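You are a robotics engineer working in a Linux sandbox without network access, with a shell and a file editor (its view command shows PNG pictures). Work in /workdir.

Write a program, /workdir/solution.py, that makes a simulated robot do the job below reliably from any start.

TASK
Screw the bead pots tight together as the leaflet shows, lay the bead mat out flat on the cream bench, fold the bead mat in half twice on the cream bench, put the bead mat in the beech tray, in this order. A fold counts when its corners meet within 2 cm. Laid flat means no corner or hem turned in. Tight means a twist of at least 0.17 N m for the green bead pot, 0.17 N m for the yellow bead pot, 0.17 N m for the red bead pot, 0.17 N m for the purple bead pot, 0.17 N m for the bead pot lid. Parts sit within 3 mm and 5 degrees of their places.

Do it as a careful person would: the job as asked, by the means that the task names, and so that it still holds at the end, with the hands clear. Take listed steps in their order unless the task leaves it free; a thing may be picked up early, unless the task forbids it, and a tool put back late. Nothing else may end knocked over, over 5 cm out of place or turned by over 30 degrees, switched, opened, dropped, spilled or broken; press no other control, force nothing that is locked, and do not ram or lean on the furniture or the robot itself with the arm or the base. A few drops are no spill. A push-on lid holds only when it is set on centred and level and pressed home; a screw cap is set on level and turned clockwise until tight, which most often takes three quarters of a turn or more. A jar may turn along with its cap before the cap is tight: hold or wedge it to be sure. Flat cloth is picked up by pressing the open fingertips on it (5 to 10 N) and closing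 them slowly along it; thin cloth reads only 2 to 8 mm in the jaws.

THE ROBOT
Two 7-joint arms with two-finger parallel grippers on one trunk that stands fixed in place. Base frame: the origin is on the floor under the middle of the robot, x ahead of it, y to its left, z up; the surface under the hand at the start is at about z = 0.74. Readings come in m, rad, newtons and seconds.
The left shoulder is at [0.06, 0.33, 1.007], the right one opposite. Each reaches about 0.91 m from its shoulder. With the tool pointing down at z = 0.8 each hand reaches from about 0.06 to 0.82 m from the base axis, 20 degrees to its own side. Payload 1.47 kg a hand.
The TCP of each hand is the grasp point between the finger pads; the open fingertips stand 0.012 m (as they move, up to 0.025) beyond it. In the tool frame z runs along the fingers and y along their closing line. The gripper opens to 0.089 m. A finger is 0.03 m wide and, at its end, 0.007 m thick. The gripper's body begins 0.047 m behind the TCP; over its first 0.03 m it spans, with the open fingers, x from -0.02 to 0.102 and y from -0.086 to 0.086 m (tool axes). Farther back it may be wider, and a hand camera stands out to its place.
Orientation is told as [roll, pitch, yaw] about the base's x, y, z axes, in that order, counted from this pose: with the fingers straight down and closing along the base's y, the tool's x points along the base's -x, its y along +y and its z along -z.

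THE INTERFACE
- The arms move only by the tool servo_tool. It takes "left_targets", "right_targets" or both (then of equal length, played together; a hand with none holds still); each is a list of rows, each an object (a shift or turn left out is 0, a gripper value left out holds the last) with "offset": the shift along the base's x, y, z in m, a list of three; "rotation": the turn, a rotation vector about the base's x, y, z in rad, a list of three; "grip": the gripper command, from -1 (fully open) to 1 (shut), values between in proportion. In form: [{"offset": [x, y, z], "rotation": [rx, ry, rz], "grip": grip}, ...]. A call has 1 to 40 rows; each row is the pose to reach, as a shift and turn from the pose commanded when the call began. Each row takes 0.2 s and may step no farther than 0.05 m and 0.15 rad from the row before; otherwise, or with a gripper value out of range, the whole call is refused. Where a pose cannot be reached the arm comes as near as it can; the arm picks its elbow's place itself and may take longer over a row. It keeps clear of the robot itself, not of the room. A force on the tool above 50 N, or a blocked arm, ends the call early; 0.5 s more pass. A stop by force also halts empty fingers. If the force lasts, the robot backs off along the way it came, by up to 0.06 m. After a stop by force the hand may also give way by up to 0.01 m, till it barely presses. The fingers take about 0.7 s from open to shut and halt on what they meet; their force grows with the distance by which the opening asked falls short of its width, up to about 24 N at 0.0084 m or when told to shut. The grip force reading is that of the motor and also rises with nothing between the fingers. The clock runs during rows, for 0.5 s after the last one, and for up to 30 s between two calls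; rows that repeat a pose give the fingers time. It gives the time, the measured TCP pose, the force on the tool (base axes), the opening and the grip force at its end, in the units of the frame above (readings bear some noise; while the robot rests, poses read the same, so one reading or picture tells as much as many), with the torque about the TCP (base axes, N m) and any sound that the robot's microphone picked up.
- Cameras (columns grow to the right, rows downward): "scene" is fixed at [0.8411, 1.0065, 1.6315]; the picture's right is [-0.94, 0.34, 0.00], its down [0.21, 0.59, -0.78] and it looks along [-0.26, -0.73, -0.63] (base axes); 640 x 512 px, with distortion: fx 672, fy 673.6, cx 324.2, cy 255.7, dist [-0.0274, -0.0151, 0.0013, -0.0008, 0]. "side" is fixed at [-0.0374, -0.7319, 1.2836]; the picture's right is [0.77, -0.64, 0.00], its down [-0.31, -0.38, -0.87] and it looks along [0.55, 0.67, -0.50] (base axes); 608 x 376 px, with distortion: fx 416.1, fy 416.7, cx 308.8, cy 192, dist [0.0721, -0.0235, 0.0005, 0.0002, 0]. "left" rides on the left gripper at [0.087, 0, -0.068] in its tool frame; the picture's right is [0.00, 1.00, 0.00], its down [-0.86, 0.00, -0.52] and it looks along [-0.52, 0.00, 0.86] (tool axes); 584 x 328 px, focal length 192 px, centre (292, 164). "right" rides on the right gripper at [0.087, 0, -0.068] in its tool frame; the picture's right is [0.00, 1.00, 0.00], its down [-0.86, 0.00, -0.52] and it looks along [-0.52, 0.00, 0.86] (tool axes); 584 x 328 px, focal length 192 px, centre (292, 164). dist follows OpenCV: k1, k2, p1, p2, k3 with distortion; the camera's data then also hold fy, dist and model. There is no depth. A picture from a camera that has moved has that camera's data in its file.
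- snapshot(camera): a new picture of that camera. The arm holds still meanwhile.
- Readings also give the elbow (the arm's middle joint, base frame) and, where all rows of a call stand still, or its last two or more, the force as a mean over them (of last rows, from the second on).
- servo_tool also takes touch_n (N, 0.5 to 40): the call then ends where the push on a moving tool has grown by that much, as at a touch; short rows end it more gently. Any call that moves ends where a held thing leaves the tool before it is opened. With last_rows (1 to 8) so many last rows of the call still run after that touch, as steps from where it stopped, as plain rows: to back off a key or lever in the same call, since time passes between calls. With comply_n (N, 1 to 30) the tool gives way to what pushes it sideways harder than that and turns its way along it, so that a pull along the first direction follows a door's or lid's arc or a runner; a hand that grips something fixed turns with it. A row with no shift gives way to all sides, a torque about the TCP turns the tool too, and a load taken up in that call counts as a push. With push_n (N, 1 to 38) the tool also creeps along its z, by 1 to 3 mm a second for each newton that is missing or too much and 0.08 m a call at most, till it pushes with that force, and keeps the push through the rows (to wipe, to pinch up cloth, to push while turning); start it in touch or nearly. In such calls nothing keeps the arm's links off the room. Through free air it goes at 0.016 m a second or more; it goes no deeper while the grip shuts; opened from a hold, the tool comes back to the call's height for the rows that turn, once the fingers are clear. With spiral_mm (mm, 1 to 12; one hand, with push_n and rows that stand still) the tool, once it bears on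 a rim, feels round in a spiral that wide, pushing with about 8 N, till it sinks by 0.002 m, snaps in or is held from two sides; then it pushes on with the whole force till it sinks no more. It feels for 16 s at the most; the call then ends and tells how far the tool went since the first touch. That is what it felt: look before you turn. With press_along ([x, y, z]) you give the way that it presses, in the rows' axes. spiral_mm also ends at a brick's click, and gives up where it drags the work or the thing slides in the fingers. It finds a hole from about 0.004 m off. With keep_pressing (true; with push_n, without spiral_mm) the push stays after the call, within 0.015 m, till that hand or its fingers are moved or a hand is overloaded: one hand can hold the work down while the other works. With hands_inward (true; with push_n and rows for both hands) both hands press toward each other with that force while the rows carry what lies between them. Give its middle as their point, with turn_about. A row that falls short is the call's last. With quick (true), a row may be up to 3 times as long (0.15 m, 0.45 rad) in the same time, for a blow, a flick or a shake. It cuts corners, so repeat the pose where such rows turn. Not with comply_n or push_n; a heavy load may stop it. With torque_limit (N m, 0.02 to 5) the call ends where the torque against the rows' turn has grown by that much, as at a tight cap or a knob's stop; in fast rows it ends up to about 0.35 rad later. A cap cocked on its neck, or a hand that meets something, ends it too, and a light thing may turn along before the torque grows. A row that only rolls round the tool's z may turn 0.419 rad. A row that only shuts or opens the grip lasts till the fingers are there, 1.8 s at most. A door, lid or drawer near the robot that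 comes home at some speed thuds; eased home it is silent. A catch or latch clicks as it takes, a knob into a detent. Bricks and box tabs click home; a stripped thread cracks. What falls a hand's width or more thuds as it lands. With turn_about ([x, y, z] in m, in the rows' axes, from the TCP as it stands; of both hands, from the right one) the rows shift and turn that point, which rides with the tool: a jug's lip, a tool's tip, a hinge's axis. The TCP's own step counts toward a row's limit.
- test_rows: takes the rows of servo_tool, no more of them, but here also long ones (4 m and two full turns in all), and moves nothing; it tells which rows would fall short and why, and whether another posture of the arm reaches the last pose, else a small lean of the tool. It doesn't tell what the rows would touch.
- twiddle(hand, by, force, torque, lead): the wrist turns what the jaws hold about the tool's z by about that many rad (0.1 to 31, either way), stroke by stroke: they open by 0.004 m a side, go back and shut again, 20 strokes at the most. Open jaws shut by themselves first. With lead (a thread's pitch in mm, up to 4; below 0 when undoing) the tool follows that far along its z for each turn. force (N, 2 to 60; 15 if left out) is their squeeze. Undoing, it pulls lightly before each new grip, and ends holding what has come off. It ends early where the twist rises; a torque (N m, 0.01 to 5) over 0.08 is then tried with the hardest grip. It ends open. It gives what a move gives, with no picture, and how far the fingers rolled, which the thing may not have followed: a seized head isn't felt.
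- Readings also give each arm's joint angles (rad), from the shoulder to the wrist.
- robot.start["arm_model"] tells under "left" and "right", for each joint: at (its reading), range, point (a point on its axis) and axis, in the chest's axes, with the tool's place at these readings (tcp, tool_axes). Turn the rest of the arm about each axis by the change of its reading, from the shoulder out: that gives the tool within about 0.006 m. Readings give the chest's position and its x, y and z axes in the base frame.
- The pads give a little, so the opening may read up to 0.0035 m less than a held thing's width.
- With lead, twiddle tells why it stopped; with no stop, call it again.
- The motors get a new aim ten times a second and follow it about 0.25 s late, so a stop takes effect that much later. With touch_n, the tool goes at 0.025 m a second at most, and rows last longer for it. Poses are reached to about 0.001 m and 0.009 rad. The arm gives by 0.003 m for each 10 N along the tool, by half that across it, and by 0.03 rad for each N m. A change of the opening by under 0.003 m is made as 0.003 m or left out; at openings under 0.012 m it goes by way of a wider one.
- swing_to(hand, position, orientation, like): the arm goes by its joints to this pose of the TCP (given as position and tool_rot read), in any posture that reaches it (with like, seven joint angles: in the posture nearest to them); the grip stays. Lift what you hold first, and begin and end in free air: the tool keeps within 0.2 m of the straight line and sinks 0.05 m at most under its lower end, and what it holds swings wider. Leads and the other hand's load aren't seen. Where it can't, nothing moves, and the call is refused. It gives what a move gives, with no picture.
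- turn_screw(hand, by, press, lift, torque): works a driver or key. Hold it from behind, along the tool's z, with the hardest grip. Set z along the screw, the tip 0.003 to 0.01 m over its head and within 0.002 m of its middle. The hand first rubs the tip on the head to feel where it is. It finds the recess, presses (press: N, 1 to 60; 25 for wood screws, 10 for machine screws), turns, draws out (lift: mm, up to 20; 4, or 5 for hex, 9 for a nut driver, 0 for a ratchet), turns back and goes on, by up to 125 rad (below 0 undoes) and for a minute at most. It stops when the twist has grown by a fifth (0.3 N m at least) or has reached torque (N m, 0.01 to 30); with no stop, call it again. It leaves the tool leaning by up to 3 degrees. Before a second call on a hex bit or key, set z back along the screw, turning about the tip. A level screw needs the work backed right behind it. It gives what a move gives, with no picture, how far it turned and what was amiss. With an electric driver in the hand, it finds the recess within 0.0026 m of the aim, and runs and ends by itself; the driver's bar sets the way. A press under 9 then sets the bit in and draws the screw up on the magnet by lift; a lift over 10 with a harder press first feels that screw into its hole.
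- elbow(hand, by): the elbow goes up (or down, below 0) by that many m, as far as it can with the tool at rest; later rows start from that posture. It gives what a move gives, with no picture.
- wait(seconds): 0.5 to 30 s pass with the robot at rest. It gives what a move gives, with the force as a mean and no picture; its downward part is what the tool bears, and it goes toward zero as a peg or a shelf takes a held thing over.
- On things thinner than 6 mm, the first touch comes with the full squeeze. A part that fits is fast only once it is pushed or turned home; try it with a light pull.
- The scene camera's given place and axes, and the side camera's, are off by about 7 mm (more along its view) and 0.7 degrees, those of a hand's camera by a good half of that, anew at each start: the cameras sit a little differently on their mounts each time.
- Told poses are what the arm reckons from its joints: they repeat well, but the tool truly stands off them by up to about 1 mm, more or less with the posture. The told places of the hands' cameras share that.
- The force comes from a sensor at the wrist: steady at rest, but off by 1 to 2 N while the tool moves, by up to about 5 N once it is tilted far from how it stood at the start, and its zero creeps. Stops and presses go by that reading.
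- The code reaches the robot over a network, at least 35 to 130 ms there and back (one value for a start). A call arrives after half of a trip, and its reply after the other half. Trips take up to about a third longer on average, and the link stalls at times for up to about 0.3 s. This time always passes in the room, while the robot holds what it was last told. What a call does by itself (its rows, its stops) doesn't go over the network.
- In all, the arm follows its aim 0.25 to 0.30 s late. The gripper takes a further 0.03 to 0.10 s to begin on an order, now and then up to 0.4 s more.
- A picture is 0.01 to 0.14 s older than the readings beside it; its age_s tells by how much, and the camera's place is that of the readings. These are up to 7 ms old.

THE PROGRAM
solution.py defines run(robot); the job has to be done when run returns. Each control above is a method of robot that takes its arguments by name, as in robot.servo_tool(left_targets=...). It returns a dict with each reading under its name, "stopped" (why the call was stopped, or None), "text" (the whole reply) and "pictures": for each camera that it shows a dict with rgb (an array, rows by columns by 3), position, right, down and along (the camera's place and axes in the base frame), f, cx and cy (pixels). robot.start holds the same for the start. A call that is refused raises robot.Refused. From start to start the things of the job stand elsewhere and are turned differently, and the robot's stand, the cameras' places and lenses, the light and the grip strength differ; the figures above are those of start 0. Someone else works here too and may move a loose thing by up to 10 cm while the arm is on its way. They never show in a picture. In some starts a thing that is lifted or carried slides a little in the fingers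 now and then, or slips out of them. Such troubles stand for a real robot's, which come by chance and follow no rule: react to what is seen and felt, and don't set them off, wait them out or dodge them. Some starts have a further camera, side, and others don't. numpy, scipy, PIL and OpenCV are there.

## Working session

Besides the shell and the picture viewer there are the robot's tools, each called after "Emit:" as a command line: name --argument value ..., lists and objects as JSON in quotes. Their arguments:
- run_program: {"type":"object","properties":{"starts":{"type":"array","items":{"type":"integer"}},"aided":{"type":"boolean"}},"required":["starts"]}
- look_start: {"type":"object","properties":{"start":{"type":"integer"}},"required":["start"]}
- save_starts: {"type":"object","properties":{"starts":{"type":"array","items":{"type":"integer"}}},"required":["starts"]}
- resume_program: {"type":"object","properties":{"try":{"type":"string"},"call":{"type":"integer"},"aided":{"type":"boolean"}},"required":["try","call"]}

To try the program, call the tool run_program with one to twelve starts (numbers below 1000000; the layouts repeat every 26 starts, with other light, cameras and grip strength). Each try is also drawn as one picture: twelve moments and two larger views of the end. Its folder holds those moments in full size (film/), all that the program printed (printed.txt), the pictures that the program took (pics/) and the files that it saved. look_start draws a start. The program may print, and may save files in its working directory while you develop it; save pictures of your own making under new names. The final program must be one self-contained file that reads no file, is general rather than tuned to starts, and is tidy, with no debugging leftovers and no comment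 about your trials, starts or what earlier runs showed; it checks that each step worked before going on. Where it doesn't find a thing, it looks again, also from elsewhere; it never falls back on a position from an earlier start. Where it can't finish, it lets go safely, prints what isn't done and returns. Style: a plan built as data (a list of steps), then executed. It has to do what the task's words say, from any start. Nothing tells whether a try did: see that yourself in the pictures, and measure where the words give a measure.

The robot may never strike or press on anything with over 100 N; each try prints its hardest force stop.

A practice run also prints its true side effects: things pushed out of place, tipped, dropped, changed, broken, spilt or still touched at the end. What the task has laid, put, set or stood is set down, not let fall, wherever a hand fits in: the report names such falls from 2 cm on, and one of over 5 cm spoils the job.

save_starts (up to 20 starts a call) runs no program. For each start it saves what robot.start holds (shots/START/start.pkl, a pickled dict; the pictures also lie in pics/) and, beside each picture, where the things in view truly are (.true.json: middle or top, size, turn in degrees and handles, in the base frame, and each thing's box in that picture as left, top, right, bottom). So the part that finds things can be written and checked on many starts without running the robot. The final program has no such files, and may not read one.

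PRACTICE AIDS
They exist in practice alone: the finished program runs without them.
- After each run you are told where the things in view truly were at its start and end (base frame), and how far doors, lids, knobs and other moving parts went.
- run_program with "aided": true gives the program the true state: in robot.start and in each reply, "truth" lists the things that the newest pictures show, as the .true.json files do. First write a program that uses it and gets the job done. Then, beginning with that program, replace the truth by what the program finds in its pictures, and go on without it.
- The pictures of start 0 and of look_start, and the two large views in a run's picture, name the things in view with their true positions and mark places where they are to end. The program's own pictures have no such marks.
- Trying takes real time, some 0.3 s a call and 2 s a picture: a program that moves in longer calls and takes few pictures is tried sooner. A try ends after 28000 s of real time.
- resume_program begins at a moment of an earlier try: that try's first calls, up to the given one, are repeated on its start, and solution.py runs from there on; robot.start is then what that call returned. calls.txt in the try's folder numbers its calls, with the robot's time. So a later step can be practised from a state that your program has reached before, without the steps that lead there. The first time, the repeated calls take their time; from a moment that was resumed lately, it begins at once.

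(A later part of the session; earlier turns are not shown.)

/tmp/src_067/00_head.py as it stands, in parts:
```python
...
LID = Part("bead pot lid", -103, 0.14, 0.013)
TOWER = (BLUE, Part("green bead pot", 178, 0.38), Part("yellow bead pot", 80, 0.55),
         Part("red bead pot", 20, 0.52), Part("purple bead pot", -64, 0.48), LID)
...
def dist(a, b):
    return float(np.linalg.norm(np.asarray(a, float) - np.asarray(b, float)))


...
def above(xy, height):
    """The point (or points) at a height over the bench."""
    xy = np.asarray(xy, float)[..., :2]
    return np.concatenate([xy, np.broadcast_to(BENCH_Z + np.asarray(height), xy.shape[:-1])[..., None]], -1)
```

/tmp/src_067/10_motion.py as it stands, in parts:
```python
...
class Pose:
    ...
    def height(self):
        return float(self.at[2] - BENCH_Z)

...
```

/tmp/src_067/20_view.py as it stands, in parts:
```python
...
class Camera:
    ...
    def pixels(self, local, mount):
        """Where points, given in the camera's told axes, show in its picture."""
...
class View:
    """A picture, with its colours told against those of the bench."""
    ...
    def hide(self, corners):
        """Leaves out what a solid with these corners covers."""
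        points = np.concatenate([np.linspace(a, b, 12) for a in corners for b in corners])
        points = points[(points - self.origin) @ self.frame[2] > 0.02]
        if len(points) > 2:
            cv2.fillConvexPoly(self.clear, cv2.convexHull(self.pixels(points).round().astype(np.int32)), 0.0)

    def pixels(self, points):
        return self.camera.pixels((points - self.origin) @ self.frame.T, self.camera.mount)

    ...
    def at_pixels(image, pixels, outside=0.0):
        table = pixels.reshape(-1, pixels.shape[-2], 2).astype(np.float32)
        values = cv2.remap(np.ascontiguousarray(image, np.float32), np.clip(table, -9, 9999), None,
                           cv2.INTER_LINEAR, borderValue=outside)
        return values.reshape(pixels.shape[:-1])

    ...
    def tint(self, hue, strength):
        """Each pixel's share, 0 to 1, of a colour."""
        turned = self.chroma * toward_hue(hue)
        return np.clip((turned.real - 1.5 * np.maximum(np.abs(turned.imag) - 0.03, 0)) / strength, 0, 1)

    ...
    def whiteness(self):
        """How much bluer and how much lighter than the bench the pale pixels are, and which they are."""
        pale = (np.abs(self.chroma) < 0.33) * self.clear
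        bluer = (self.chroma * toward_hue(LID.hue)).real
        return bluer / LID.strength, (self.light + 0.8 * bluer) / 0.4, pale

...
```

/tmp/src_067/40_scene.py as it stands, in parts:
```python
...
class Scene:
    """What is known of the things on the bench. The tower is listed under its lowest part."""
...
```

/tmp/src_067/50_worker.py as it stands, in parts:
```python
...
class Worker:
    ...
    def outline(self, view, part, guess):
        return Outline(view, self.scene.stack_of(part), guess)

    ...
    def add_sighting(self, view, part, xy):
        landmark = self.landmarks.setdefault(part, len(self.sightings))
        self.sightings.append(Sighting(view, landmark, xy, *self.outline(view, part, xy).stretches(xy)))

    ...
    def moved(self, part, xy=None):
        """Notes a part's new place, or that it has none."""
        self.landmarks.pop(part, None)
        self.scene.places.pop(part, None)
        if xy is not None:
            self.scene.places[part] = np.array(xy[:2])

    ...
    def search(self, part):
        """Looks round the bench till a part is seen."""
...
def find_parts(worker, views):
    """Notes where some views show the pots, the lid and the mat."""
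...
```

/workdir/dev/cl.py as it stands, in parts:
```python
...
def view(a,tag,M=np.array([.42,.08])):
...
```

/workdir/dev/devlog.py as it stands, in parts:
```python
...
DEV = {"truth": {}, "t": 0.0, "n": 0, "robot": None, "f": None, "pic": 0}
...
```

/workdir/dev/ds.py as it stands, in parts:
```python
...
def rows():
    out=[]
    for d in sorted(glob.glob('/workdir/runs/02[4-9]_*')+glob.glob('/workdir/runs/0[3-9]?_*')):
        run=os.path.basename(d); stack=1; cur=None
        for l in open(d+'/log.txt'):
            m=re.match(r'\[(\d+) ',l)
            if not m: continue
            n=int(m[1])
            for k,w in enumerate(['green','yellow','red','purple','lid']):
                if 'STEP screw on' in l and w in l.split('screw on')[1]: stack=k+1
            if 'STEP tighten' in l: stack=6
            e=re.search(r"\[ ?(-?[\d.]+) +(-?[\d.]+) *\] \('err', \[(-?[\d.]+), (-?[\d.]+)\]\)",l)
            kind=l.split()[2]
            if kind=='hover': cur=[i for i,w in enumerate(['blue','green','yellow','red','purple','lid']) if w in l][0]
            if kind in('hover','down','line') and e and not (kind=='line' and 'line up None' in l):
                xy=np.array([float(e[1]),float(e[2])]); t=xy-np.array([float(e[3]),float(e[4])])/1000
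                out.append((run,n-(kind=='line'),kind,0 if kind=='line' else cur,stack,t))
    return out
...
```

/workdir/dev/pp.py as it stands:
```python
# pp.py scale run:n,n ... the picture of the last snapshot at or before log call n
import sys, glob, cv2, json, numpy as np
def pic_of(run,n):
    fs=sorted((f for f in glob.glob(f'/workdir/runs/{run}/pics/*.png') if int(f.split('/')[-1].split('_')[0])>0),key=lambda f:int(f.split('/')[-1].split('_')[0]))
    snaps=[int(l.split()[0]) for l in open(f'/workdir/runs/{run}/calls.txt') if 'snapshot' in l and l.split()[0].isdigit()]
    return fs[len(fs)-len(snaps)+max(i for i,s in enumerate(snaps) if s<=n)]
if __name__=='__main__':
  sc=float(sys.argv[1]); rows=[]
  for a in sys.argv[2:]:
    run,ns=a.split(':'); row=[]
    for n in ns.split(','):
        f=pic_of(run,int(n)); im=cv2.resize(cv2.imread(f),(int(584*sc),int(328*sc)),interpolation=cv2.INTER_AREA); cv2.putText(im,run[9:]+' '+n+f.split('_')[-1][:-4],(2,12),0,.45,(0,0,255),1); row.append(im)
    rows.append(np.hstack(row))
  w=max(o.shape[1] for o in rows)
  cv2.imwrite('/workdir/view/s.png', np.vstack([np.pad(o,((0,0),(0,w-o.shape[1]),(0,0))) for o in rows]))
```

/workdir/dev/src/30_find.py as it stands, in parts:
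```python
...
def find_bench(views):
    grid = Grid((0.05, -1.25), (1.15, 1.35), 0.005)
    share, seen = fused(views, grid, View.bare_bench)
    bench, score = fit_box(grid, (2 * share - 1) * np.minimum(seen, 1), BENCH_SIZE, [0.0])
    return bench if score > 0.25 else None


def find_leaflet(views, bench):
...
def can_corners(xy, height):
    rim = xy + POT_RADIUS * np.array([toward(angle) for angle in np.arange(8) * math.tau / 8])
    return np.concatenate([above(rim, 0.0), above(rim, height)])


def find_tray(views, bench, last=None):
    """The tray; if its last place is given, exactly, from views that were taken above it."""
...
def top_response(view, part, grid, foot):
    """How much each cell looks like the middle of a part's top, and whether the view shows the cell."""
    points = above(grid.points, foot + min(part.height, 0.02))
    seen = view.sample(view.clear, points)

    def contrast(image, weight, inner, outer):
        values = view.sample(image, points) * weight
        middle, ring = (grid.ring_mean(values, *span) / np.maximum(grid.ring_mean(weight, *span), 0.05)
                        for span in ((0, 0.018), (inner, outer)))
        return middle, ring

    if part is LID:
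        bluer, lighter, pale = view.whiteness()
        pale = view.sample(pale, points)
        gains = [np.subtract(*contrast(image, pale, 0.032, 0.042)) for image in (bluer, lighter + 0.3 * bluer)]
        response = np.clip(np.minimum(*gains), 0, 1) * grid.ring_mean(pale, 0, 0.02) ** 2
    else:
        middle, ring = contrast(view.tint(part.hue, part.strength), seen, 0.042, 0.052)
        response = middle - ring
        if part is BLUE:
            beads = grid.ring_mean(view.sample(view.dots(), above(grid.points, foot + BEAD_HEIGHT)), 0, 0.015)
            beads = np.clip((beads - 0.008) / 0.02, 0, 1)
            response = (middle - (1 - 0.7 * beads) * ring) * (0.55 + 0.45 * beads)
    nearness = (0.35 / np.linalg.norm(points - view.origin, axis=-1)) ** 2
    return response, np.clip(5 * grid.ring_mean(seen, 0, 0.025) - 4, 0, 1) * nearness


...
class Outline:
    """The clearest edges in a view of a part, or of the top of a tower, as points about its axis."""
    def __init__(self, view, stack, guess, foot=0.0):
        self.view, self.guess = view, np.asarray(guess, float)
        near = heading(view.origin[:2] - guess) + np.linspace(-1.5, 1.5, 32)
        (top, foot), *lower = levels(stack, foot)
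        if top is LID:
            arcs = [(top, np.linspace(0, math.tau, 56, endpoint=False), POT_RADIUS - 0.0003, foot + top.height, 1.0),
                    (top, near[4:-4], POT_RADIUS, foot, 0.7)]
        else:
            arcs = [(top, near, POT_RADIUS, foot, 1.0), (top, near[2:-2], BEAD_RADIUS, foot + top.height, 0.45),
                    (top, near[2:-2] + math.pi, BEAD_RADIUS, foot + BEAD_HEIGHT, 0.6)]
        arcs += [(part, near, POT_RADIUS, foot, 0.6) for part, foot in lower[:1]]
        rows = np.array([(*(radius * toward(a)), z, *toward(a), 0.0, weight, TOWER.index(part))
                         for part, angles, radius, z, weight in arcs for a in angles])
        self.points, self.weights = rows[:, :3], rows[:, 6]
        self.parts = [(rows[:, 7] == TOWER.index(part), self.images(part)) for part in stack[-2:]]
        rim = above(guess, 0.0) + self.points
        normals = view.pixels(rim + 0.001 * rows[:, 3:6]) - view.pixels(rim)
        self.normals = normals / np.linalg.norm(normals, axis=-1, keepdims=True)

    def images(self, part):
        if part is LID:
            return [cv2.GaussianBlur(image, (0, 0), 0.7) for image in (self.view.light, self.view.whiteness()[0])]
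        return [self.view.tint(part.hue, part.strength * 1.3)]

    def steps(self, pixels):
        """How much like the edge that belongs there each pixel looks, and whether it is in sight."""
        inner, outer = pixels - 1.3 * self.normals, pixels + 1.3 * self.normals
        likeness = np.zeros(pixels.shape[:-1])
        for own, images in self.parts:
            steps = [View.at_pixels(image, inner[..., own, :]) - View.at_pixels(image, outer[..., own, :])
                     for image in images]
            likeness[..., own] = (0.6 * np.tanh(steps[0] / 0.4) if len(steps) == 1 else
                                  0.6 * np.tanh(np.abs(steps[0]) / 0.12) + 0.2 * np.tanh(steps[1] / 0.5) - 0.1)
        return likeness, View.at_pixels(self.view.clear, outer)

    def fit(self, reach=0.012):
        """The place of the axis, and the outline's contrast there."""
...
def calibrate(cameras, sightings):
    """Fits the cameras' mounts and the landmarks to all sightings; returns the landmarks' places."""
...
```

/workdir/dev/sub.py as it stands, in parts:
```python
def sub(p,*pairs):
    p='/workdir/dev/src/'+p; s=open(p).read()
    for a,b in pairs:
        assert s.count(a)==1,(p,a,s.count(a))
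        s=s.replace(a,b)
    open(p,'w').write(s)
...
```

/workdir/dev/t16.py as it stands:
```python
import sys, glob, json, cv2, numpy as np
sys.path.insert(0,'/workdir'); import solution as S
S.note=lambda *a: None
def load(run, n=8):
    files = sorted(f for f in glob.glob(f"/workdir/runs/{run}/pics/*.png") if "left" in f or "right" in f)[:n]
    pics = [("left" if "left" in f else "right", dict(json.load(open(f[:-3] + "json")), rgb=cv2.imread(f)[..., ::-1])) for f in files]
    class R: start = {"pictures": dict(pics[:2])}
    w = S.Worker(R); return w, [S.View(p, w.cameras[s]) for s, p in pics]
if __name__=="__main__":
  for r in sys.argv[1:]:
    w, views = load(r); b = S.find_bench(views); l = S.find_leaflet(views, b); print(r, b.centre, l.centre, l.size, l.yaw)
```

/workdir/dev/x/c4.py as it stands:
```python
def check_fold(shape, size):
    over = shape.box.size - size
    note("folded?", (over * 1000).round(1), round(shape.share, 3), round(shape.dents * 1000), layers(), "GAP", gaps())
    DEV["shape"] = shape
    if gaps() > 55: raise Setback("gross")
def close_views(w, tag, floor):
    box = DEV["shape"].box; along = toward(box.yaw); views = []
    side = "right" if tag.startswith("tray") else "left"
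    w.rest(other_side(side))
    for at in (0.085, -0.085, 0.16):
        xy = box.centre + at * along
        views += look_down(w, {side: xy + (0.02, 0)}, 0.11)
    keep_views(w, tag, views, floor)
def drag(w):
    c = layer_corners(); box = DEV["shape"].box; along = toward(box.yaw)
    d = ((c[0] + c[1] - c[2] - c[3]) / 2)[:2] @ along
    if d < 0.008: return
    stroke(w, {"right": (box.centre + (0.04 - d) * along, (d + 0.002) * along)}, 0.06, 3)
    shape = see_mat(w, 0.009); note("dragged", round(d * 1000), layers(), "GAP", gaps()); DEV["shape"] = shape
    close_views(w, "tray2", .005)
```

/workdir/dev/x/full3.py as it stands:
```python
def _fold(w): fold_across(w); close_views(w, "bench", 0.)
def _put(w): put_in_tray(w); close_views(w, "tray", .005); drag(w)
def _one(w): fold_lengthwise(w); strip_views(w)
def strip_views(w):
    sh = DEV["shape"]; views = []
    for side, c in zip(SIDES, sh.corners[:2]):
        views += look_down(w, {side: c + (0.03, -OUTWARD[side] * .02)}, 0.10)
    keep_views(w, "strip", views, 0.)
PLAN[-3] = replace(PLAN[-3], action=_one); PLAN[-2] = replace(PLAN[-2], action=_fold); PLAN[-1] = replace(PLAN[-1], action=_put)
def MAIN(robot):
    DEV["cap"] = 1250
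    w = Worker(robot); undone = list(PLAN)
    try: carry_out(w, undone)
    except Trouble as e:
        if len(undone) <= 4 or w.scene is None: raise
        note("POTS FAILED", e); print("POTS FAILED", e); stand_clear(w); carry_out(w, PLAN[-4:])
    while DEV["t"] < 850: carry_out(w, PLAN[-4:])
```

```bash
cd /workdir/dev && cat > t20.py <<'EOF'
from t16 import *
from pp import pic_of
def view_of(w,run,n):
    f=pic_of(run,n); side="left" if "left" in f else "right"
    return S.View(dict(json.load(open(f[:-3]+"json")), rgb=cv2.imread(f)[...,::-1]), w.cameras[side])
if __name__=='__main__':
  run='073_start16'; w,views=load(run); print([c.bench_chroma for c in w.cameras.values()])
  rows=[]
  for n,part,xy in ((49,S.TOWER[1],(.426,-.019)),(63,S.TOWER[1],(.426,-.019)),(36,S.BLUE,(.54,.06)),(29,S.TOWER[1],(.52,-.099))):
    v=view_of(w,run,n); c=v.pixels(S.above(np.array([xy]),.015))[0].astype(int); sl=np.s_[max(c[1]-45,0):max(c[1]-45,0)+90,c[0]-45:c[0]+45]
    ims=[v.rgb[sl][...,::-1],np.dstack([v.tint(part.hue,part.strength*1.3)[sl]*255]*3),np.dstack([np.clip(200+100*v.light[sl],0,255)]*3)]
    rows.append(np.vstack([cv2.resize(i.astype(np.uint8),None,fx=2.5,fy=2.5) for i in ims]))
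    print(n, S.Outline(v,[part],np.array(xy)).fit(.005), v.chroma[c[1]-28:c[1]-8:2,c[0]].round(2))
  cv2.imwrite('/workdir/view/s.png',np.hstack(rows))
EOF
rm -f ../view/s.png; python3 t20.py
```

```text
[(0.06363267451524734+0.1753406822681427j), (0.053617529571056366+0.18898168206214905j)]
49 (array([ 0.4234, -0.0138]), 0.23960450112953155) [-0.12+0.01j -0.05-0.04j -0.03-0.04j -0.07+0.02j -0.08+0.03j -0.11-0.03j -0.17-0.07j -0.16-0.04j -0.14-0.04j -0.16-0.08j]
63 (array([ 0.4247, -0.0243]), 0.21225296059211549) [-0.09+0.01j -0.24+0.14j -0.06+0.02j -0.01-0.01j -0.01+0.01j -0.04+0.04j -0.08+0.01j -0.07+0.02j -0.06-0.03j -0.06-0.08j]
36 (array([0.5424, 0.0552]), 0.10807614328346524) [-0.1 -0.34j -0.06-0.27j -0.03-0.18j -0.01-0.09j -0.04-0.13j -0.04-0.15j -0.02-0.14j -0.04-0.2j  -0.06-0.28j -0.07-0.27j]
29 (array([ 0.5187, -0.1026]), 0.3239469779230631) [-0.41+0.03j -0.24-0.01j -0.1 -0.04j -0.16+0.02j -0.13+0.06j -0.17+0.02j -0.15-0.02j -0.18-0.05j -0.2 -0.01j -0.24-0.03j]
```

View /workdir/view/s.png

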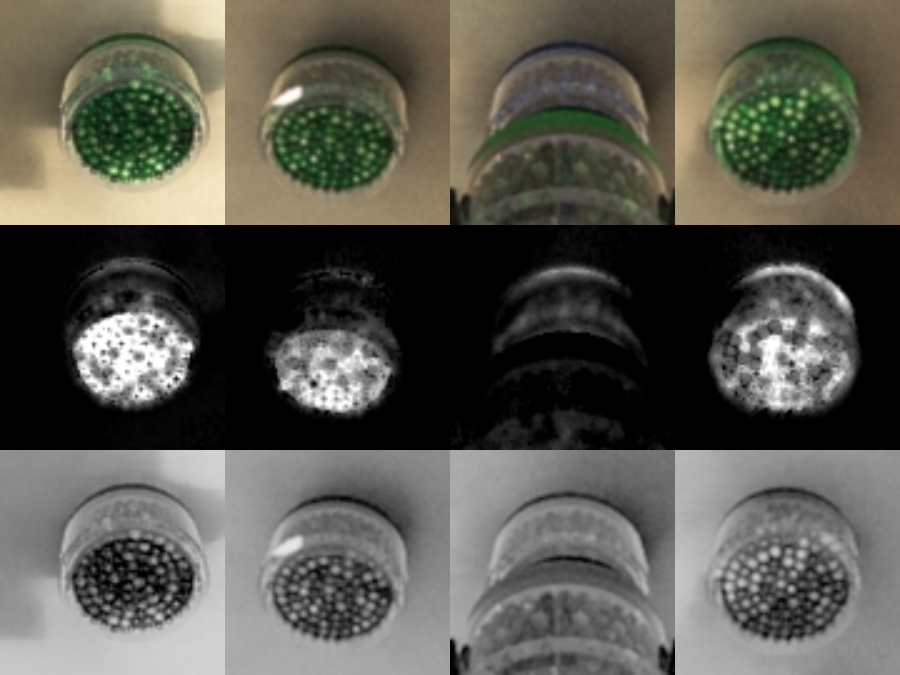

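```bash
cd /workdir/dev && cat > t21.py <<'EOF'
# replay of pot locating: survey + hover/down/line-up pictures, errors against the truth
from t20 import *
import re, os
from multiprocessing import Pool
def events(run):
    stack=1; out=[]; last={}
    for l in open(f'/workdir/runs/{run}/log.txt'):
        if 'STEP tighten' in l or 'lost' in l or 'POTS FAILED' in l: break
        m=re.match(r'\[(\d+) \d+s\] (.*)',l)
        if not m: continue
        n,t=int(m.group(1)),m.group(2)
        if t.startswith('STEP screw on the '): part=next(p for p in S.TOWER if p.name in t); stack=S.TOWER.index(part); held=part
        e=re.search(r"\[ ?([-\d.]+) +([-\d.]+) *\] \('err', \[([-\d.]+), ([-\d.]+)\]\)",t)
        tr=np.array([float(e.group(1))-float(e.group(3))/1000,float(e.group(2))-float(e.group(4))/1000]) if e else None
        if t.startswith('hover'): cur=next(p for p in S.TOWER if p.name in t); out.append(('hover',n,cur,stack,tr))
        elif t.startswith('down'): out.append(('down',n,cur,stack,tr))
        elif t.startswith('line up') and not t.startswith('line up None'): out.append(('line',n-1,S.BLUE,stack,tr))
    return [o for o in out if o[4] is not None]
def one(run):
    rng=np.random.default_rng(0); w,views=load(run); b=S.find_bench(views); w.scene=S.Scene(b,S.find_leaflet(views,b),S.find_tray(views,b)); S.DEV['n']=0
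    S.find_parts(w,views); res=[]; ev=events(run)
    if run=='073_start16': ev=ev[:4]+[('line',36,S.BLUE,1,np.array([.5405,.0595])),('hover',49,S.TOWER[1],1,np.array([.426,-.019])),('hover',63,S.TOWER[1],1,np.array([.426,-.019]))]
    for kind,n,part,stack,tr in ev:
        v=view_of(w,run,n); w.scene.stack=list(S.TOWER[:stack])
        if kind=='line':
            tcp=v.origin+ (v.frame[1]*.86+v.frame[2]*.52)*.087+(-v.frame[1]*.52+v.frame[2]*.86)*.068
            v.hide(S.can_corners(tcp[:2],.02)+(0,0,w.scene.height(S.BLUE)+.016))
        g=tr+rng.uniform(-1,1,2)*(.009 if kind=='hover' else .003)
        xy,c=w.outline(v,part,g).fit(.014 if kind=='hover' else .009)
        if c>.17 and S.dist(xy,tr)<.008:
            if part not in w.scene.places or S.dist(xy,w.scene.places[part])>.005 or kind=='line': w.moved(part,xy)
            w.add_sighting(v,part,xy); w.calibrate(); xy=w.outline(v,part,xy).fit(.004)[0]
        res.append((run,kind,n,part.name[:4],c,S.dist(xy,tr)*1000))
    return res
if __name__=='__main__':
    runs=[r for r in sorted(os.listdir('/workdir/runs')) if r[:3] in ('067','073')]
    with Pool(2) as p: R=sum(p.map(one,runs),[])
    for k in ('hover','down','line'):
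        a=np.array([r[4:] for r in R if r[1]==k and r[3]!='bead']); print(k,len(a),'contrast',np.percentile(a[:,0],[0,3,10,50]).round(2),'err',np.percentile(a[:,1],[50,90,97,100]).round(1))
    print([(r[0][2:3]+r[0][9:],r[1],r[2],r[3],round(r[4],2),round(r[5],1)) for r in R if r[5]>3.5 or r[4]<.19])
EOF
time python3 t21.py
```

```text
hover 110 contrast [0.16 0.25 0.33 0.39] err [ 1.   1.8  2.3 22.2]
down 101 contrast [0.25 0.27 0.29 0.34] err [1.  1.8 2.3 2.5]
line 82 contrast [0.13 0.2  0.22 0.29] err [0.9 1.9 2.3 2.4]
[('710', 'line', 74, 'blue', 0.18, 1.8), ('314', 'hover', 49, 'gree', 0.24, 22.2), ('316', 'line', 36, 'blue', 0.13, 2.1), ('316', 'hover', 63, 'gree', 0.16, 1.0)]
real	1m13.180s
user	2m16.983s
sys	0m2.886s
```

```bash
cd /workdir/dev && cat > /tmp/e.py <<'EOF'
from sub import *
sub('30_find.py',
("""        self.parts = [(rows[:, 7] == TOWER.index(part), self.images(part)) for part in stack[-2:]]
""", """        self.parts = [(part, rows[:, 7] == TOWER.index(part), self.images(part)) for part in stack[-2:]]
        self.on_bench = rows[:, 2] == 0
"""),
("""        if part is LID:
            return [cv2.GaussianBlur(image, (0, 0), 0.7) for image in (self.view.light, self.view.whiteness()[0])]
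        return [self.view.tint(part.hue, part.strength * 1.3)]
""", """        if part is LID:
            return [cv2.GaussianBlur(image, (0, 0), 0.7) for image in (self.view.light, self.view.whiteness()[0])]
        return self.view.light, self.view.tint(part.hue, part.strength * 1.3)
"""),
("""        for own, images in self.parts:
            steps = [View.at_pixels(image, inner[..., own, :]) - View.at_pixels(image, outer[..., own, :])
                     for image in images]
            likeness[..., own] = (0.6 * np.tanh(steps[0] / 0.4) if len(steps) == 1 else
                                  0.6 * np.tanh(np.abs(steps[0]) / 0.12) + 0.2 * np.tanh(steps[1] / 0.5) - 0.1)
""", """        for part, own, images in self.parts:
            light, colour = (View.at_pixels(image, inner[..., own, :]) - View.at_pixels(image, outer[..., own, :])
                             for image in images)
            if part is LID:
                likeness[..., own] = 0.6 * np.tanh(np.abs(light) / 0.12) + 0.2 * np.tanh(colour / 0.5) - 0.1
            else:
                likeness[..., own] = 0.6 * np.tanh((colour + 0.5 * self.on_bench[own] * np.maximum(-light, 0)) / 0.4)
"""))
EOF
PYTHONPATH=. python3 /tmp/e.py; python3 build.py x/c4.py x/full3.py; python3 t21.py; grep -B3 -A0 "no free way" ../runs/073_start1/log.txt | head -3 | cut -c1-100; grep -E "ACT|travel [lr]|mat area" ../runs/073_start1/log.txt | tail -5 | cut -c1-200;  grep -E "ACT|travel [lr]|mat area|  !" ../runs/073_start18/log.txt | tail -6 | cut -c1-250; grep -A8 "Traceback\|File" ../runs/073_start18/log.txt | tail -8 | cut -c1-150
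```

```text
hover 110 contrast [0.25 0.3  0.38 0.42] err [1.  1.7 2.2 2.6]
down 101 contrast [0.27 0.31 0.33 0.36] err [0.9 1.9 2.1 2.5]
line 82 contrast [0.2  0.21 0.23 0.3 ] err [0.8 1.7 2.2 2.3]
[]
    worker.travel(side, poses[side], settle=0)
    ~~~~~~~~~~~~~^^^^^^^^^^^^^^^^^^^^^^^^^^^^^
  File "solution.py", line 952, in travel
[523 910s] travel right [([0.583, -0.135, 0.99], 0.0)]
[524 913s] travel left [([0.583, 0.138, 0.99], 0.0)]
[528 916s] mat area 1.004 True open 0.98 top 12 d01,23,03,12,02,13 [357, 350, 256, 251, 440, 431] [[409,189,3],[397,-168,1],[648,-180,5],[664,170,3]]
[528 916s] ACT diagonal
[528 916s] travel right [([0.3, -0.6, 0.97], -0.9)]
[357 514s] travel left [([0.455, 0.401, 0.99], 0.2)]
[362 524s] mat area 0.945 False open 0.91 top 23 d01,23,03,12,02,13 [333, 352, 234, 249, 428, 410] [[254,576,14],[259,243,1],[508,232,1],[488,583,1]]
[362 524s] travel left [([0.42, 0.462, 0.99], 0.4)]
[365 528s] mat area 0.944 True open 0.91 top 23 d01,23,03,12,02,13 [333, 352, 234, 249, 428, 410] [[254,576,14],[259,243,1],[508,232,1],[488,583,1]]
[365 528s] ACT smooth
[365 528s] travel left [([0.266, 0.556, 0.838], 1.4)]
  File "solution.py", line 1509, in bring_hands
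    worker.travel(side, poses[side], settle=0)
    ~~~~~~~~~~~~~^^^^^^^^^^^^^^^^^^^^^^^^^^^^^
  File "solution.py", line 952, in travel
    raise Trouble(f"the {side} hand finds no free way")
<run_path>.Trouble: the right hand finds no free way

[369 532s] END B[299,947,16]/0 26:111 26:97 26:22 26:0 17:247 top[0, 0]/0 open 0.91 top 23 d01,23,03,12,02,13 [333, 352, 234, 249, 428, 410] [[254,576
```

```bash
cd /workdir/dev; wc -l src/*.py; cat src/00_head.py src/10_motion.py
```

```text
    74 src/00_head.py
   235 src/10_motion.py
   141 src/20_view.py
   252 src/30_find.py
    95 src/35_shape.py
   124 src/40_scene.py
   200 src/50_worker.py
   362 src/60_pots.py
   275 src/70_cloth.py
   395 src/80_mat.py
    63 src/90_plan.py
  2216 total
"""Screw the bead pots into a tower, lay the bead mat flat, fold it twice, put it in the tray."""
import contextlib
import itertools
import math
from dataclasses import dataclass, replace

import cv2
import numpy as np
from scipy import ndimage, optimize
from scipy.spatial.transform import Rotation

BENCH_Z = 0.74
SIDES = ("left", "right")
SHOULDER = {"left": np.array([0.06, 0.33, 1.007]), "right": np.array([0.06, -0.33, 1.007])}
OUTWARD = {"left": 1.0, "right": -1.0}
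FULL_OPENING = 0.0888

BENCH_SIZE = np.array([0.60, 1.22])
LEAFLET_WIDTH, LEAFLET_DEPTH, LEAFLET_HEIGHT = 0.42, 0.195, 0.265
TRAY_SIZE, TRAY_HEIGHT, TRAY_FLOOR, TRAY_HUE = np.array([0.26, 0.23]), 0.025, 0.005, 58
MAT_LONG, MAT_SHORT, MAT_HUE = 0.35, 0.25, -105
POT_RADIUS, BEAD_RADIUS, BEAD_HEIGHT, POT_PITCH = 0.025, 0.021, 0.025, 0.026


@dataclass(frozen=True)
class Part:
    """A pot or the lid; hue and strength are those of its colour against the cream bench."""
    name: str
    hue: float
    strength: float
    height: float = 0.031


BLUE = Part("blue bead pot", -110, 0.60)
LID = Part("bead pot lid", -103, 0.14, 0.013)
TOWER = (BLUE, Part("green bead pot", 178, 0.38), Part("yellow bead pot", 80, 0.55),
         Part("red bead pot", 20, 0.52), Part("purple bead pot", -64, 0.48), LID)


class Trouble(Exception):
    """A step could not be finished."""


class Setback(Trouble):
    """The mat slipped or came to lie badly, so that some of the work has to be done again."""


def unit(v):
    v = np.asarray(v, float)
    return v / max(np.linalg.norm(v), 1e-9)


def dist(a, b):
    return float(np.linalg.norm(np.asarray(a, float) - np.asarray(b, float)))


def heading(v):
    return math.atan2(v[1], v[0])


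def toward(angle):
    return np.array([math.cos(angle), math.sin(angle)])


def wrap(angle):
    return (angle + math.pi) % math.tau - math.pi


def above(xy, height):
    """The point (or points) at a height over the bench."""
    xy = np.asarray(xy, float)[..., :2]
    return np.concatenate([xy, np.broadcast_to(BENCH_Z + np.asarray(height), xy.shape[:-1])[..., None]], -1)


# ---------------------------------------------------------------- moving the arms

TOOL_DOWN = np.diag([-1.0, 1.0, -1.0])
REACH_MARGIN = 0.012
USUAL_POSTURE = {"left": [1.3, -0.45, -0.9, 2.2, -0.4, 1.2, -2.55], "right": [1.2, -0.25, -0.7, 2.2, -0.2, 1.2, -2.55]}


@dataclass(frozen=True)
class Pose:
    """A place of the TCP. Yaw is not wrapped; a positive pitch raises the hand's camera."""
    at: np.ndarray
    yaw: float
    pitch: float = 0.0
    width: float = None
    roll: float = 0.0

    @property
    def angles(self):
        return np.array([self.roll, self.pitch, self.yaw])

    @property
    def axes(self):
        return Rotation.from_euler("xyz", self.angles).as_matrix() @ TOOL_DOWN

    @property
    def height(self):
        return float(self.at[2] - BENCH_Z)

    def raised(self, by, **changes):
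        return replace(self, at=self.at + (0.0, 0.0, by), **changes)

    def over(self, xy, height=None, **changes):
        return replace(self, at=above(xy, self.height if height is None else height), **changes)

    def steps_to(self, goal, step, turn):
        roll, _, yaw = goal.angles - self.angles
        steepest = max(abs(math.sin(pose.pitch)) for pose in (self, goal))
        angle = math.sqrt(dist(self.angles, goal.angles) ** 2 + 2 * abs(roll * yaw) * steepest)
        return max(1, math.ceil(dist(self.at, goal.at) / step), math.ceil(angle / turn))

    def blend(self, goal, count):
        """Evenly spaced poses on the way to the goal, which is the last of them."""
        shares = np.arange(1, count + 1)[:, None] / count
        return [Pose(at, yaw, pitch, goal.width, roll) for at, (roll, pitch, yaw) in
                zip(self.at + shares * (goal.at - self.at), self.angles + shares * (goal.angles - self.angles))]


def tip_length(width):
    """How far the fingertips stand beyond the TCP at an opening."""
    return math.sqrt(0.055 ** 2 - (0.0355 - (FULL_OPENING - width) / 2) ** 2) - 0.030


def grip_value(width):
    return float(np.clip(1 - 2 * width / FULL_OPENING, -1, 1))


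def spare_reach(side, at, along=(0.0, 0.0, -1.0)):
    """How much the arm could still stretch with the TCP at a point (or points) and the fingers along a line."""
    along = np.asarray(along)
    out = at - 0.247 * along - SHOULDER[side]
    across = out - (out * along).sum(-1, keepdims=True) * along
    across /= np.maximum(np.linalg.norm(across, axis=-1, keepdims=True), 1e-6)
    return 0.645 - np.linalg.norm(out - 0.076 * across, axis=-1)


def reaches(side, *poses, margin=REACH_MARGIN):
    return all(spare_reach(side, pose.at, pose.axes[:, 2]) > margin for pose in poses)


def leaned(side, pose, margin=REACH_MARGIN):
    """An upright pose, with the fingers leaning away from the shoulder as far as the reach demands."""
    ahead = toward(bearing(side, pose.at) - pose.yaw)
    for lean in np.sin(np.arange(0.0, 1.1, 0.05)):
        roll = math.asin(lean * ahead[1])
        leaning = replace(pose, roll=roll, pitch=-math.asin(lean * ahead[0] / math.cos(roll)))
        if reaches(side, leaning, margin=margin):
            break
    return leaning


def bearing(side, xy):
    return heading(np.asarray(xy)[:2] - SHOULDER[side][:2])


def yaw_range(side, xy):
    """The yaws that the wrist takes with ease over a place, lowest first."""
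    ahead = bearing(side, xy)
    ends = ahead + OUTWARD[side] * np.array([0.0, 5.5])
    return float(ends.min()), float(ends.max())


def yaws_like(side, xy, yaw, period=math.tau):
    low, high = yaw_range(side, xy)
    first = low + (yaw - low) % period
    return [float(y) for y in np.arange(first, high + 1e-9, period)]


class Arms:
    """The robot's controls in terms of absolute poses."""

    def __init__(self, robot):
        self.robot = robot
        self.now = robot.start

    def call(self, control, **arguments):
        """Runs a control; returns why it ended early, if it did."""
        self.now = getattr(self.robot, control)(**arguments)
        return self.now["stopped"] or ("out of reach" if "out of reach" in self.now["text"] else None)

    def read(self, side, name):
        return np.array(self.now[f"{side}_{name}"], float)

    def at(self, side):
        return self.read(side, "position")

    def opening(self, side):
        return float(self.read(side, "opening"))

    def axes(self, side):
        return Rotation.from_euler("xyz", self.read(side, "tool_rot")).as_matrix() @ TOOL_DOWN

    def pose(self, side):
        roll, pitch, yaw = self.read(side, "tool_rot")
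        rough = OUTWARD[side] * (self.read(side, "joint angles")[6] + math.pi)
        return Pose(self.at(side), rough + wrap(yaw - rough), pitch, None, roll)

    def sampled(self, paths, step):
        """The paths of one or both hands, cut into rows of equal count."""
        last = {side: self.pose(side) for side in paths}
        rows = {side: [] for side in paths}
        for leg in zip(*paths.values()):
            goals = dict(zip(paths, leg))
            count = max(last[side].steps_to(goal, step, 0.135) for side, goal in goals.items())
            for side, goal in goals.items():
                rows[side] += last[side].blend(goal, count)
            last = goals
        return rows

    def follow(self, paths, step=0.04, settle=0, **options):
        """Moves through lists of poses, {side: [pose, ...]}; returns why it stopped early, if so."""
        rows = {side: poses + poses[-1:] * settle for side, poses in self.sampled(paths, step).items()}
        origin = {side: (self.at(side), self.axes(side)) for side in rows}
        while any(rows.values()):
            count = min(self.rows_in_call(poses, origin[side][1]) for side, poses in rows.items())
            targets = {f"{side}_targets": [self.row(pose, *origin[side]) for pose in poses[:count]]
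                       for side, poses in rows.items()}
            stopped = self.call("servo_tool", **targets, **options)
            origin = {side: (poses[count - 1].at, poses[count - 1].axes) for side, poses in rows.items()}
            rows = {side: poses[count:] for side, poses in rows.items()}
            if stopped:
                return stopped
        return None

    @staticmethod
    def rows_in_call(poses, axes):
        turns = [Rotation.from_matrix(pose.axes @ axes.T).magnitude() for pose in poses[:40]]
        return next((i for i, turn in enumerate(turns) if turn > 2.95), len(turns))

    @staticmethod
    def row(pose, at, axes):
        row = {"offset": (pose.at - at).tolist(),
               "rotation": Rotation.from_matrix(pose.axes @ axes.T).as_rotvec().tolist()}
        if pose.width is not None:
            row["grip"] = grip_value(pose.width)
        return row

    def persist(self, paths, step, settle=0, upright=True):
        """Follows paths; where an arm falls short it goes on with its fingers leaning farther, and at last unturned."""
        for margin in (REACH_MARGIN, 0.035, 0.06, 0.08):
            leader = next(iter(paths))
            stations = [self.at(leader), *(pose.at for pose in paths[leader])]
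            stopped = self.follow({side: [leaned(side, pose, margin) if upright else pose for pose in poses]
                                   for side, poses in paths.items()}, step, settle)
            if stopped != "out of reach":
                return stopped
            if all(dist(self.at(side), poses[-1].at) < 0.012 for side, poses in paths.items()):
                return None
            leg = np.argmin([dist(a, self.at(leader)) + dist(self.at(leader), b) - dist(a, b)
                             for a, b in zip(stations, stations[1:])])
            paths = {side: [replace(pose, yaw=self.pose(side).yaw) if margin > REACH_MARGIN else pose
                            for pose in poses[leg:]] for side, poses in paths.items()}
        return stopped

    def go(self, side, *poses, **options):
        return self.follow({side: list(poses)}, **options)

    def go_exactly(self, side, pose, step=0.02):
        stopped = self.go(side, pose, step=step, settle=1)
        if not stopped and dist(self.at(side), pose.at) > 0.0005:
            stopped = self.go(side, pose, settle=1)
        return stopped

    def rows(self, side, rows, **options):
        return self.call("servo_tool", **{f"{side}_targets": rows}, **options)

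    def grip(self, side, width):
        self.rows(side, [{"grip": grip_value(width)}])
        return self.opening(side)

    def roll(self, angles, step=0.4, settle=0, **options):
        """Turns upright tools on the spot, {side: angle}, anticlockwise from above if positive."""
        count = max(1, math.ceil(max(map(abs, angles.values())) / step))
        shares = np.minimum(np.arange(1, count + settle + 1) / count, 1)
        return self.call("servo_tool", **{f"{side}_targets": [{"rotation": [0, 0, angle * share]} for share in shares]
                                          for side, angle in angles.items()}, **options)

    def weigh(self, side):
        """The downward pull on a hand at rest."""
        self.rows(side, [{}] * 4)
        return -float(self.read(side, "ft_force")[2])

    def awkward(self, side):
        """Whether the arm stands mirrored or with its elbow locked straight."""
        joints = self.read(side, "joint angles")
        return joints[3] < 0.25 or abs(wrap(joints[0] - USUAL_POSTURE[side][0])) > 1.9

    def raise_elbow(self, side):
        """Lifts the elbow if it has sagged to one side of the line from the shoulder to the hand."""
        ahead = toward(bearing(side, self.at(side) - 0.247 * self.axes(side)[:, 2]))
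        elbow = self.read(side, "elbow") - SHOULDER[side]
        if abs(ahead[0] * elbow[1] - ahead[1] * elbow[0]) > 0.14:
            note("   elbow", side, self.read(side, "elbow"), self.read(side, "joint angles"))  # dev
            self.call("elbow", hand=side, by=max(0.28 - elbow[2], 0.02))
            note("   elbow", side, self.read(side, "elbow"), self.read(side, "joint angles"))  # dev

    def resettle(self, side, at):
        self.call("swing_to", hand=side, position=list(at), orientation=[0.0, 0.0, 0.0], like=USUAL_POSTURE[side])

    def ease(self, side):
        """Takes a push back, so that the arm no longer springs."""
        for _ in range(3):
            if self.read(side, "ft_force")[2] > 2.5:
                self.rows(side, [{}] * 3, push_n=1)
```

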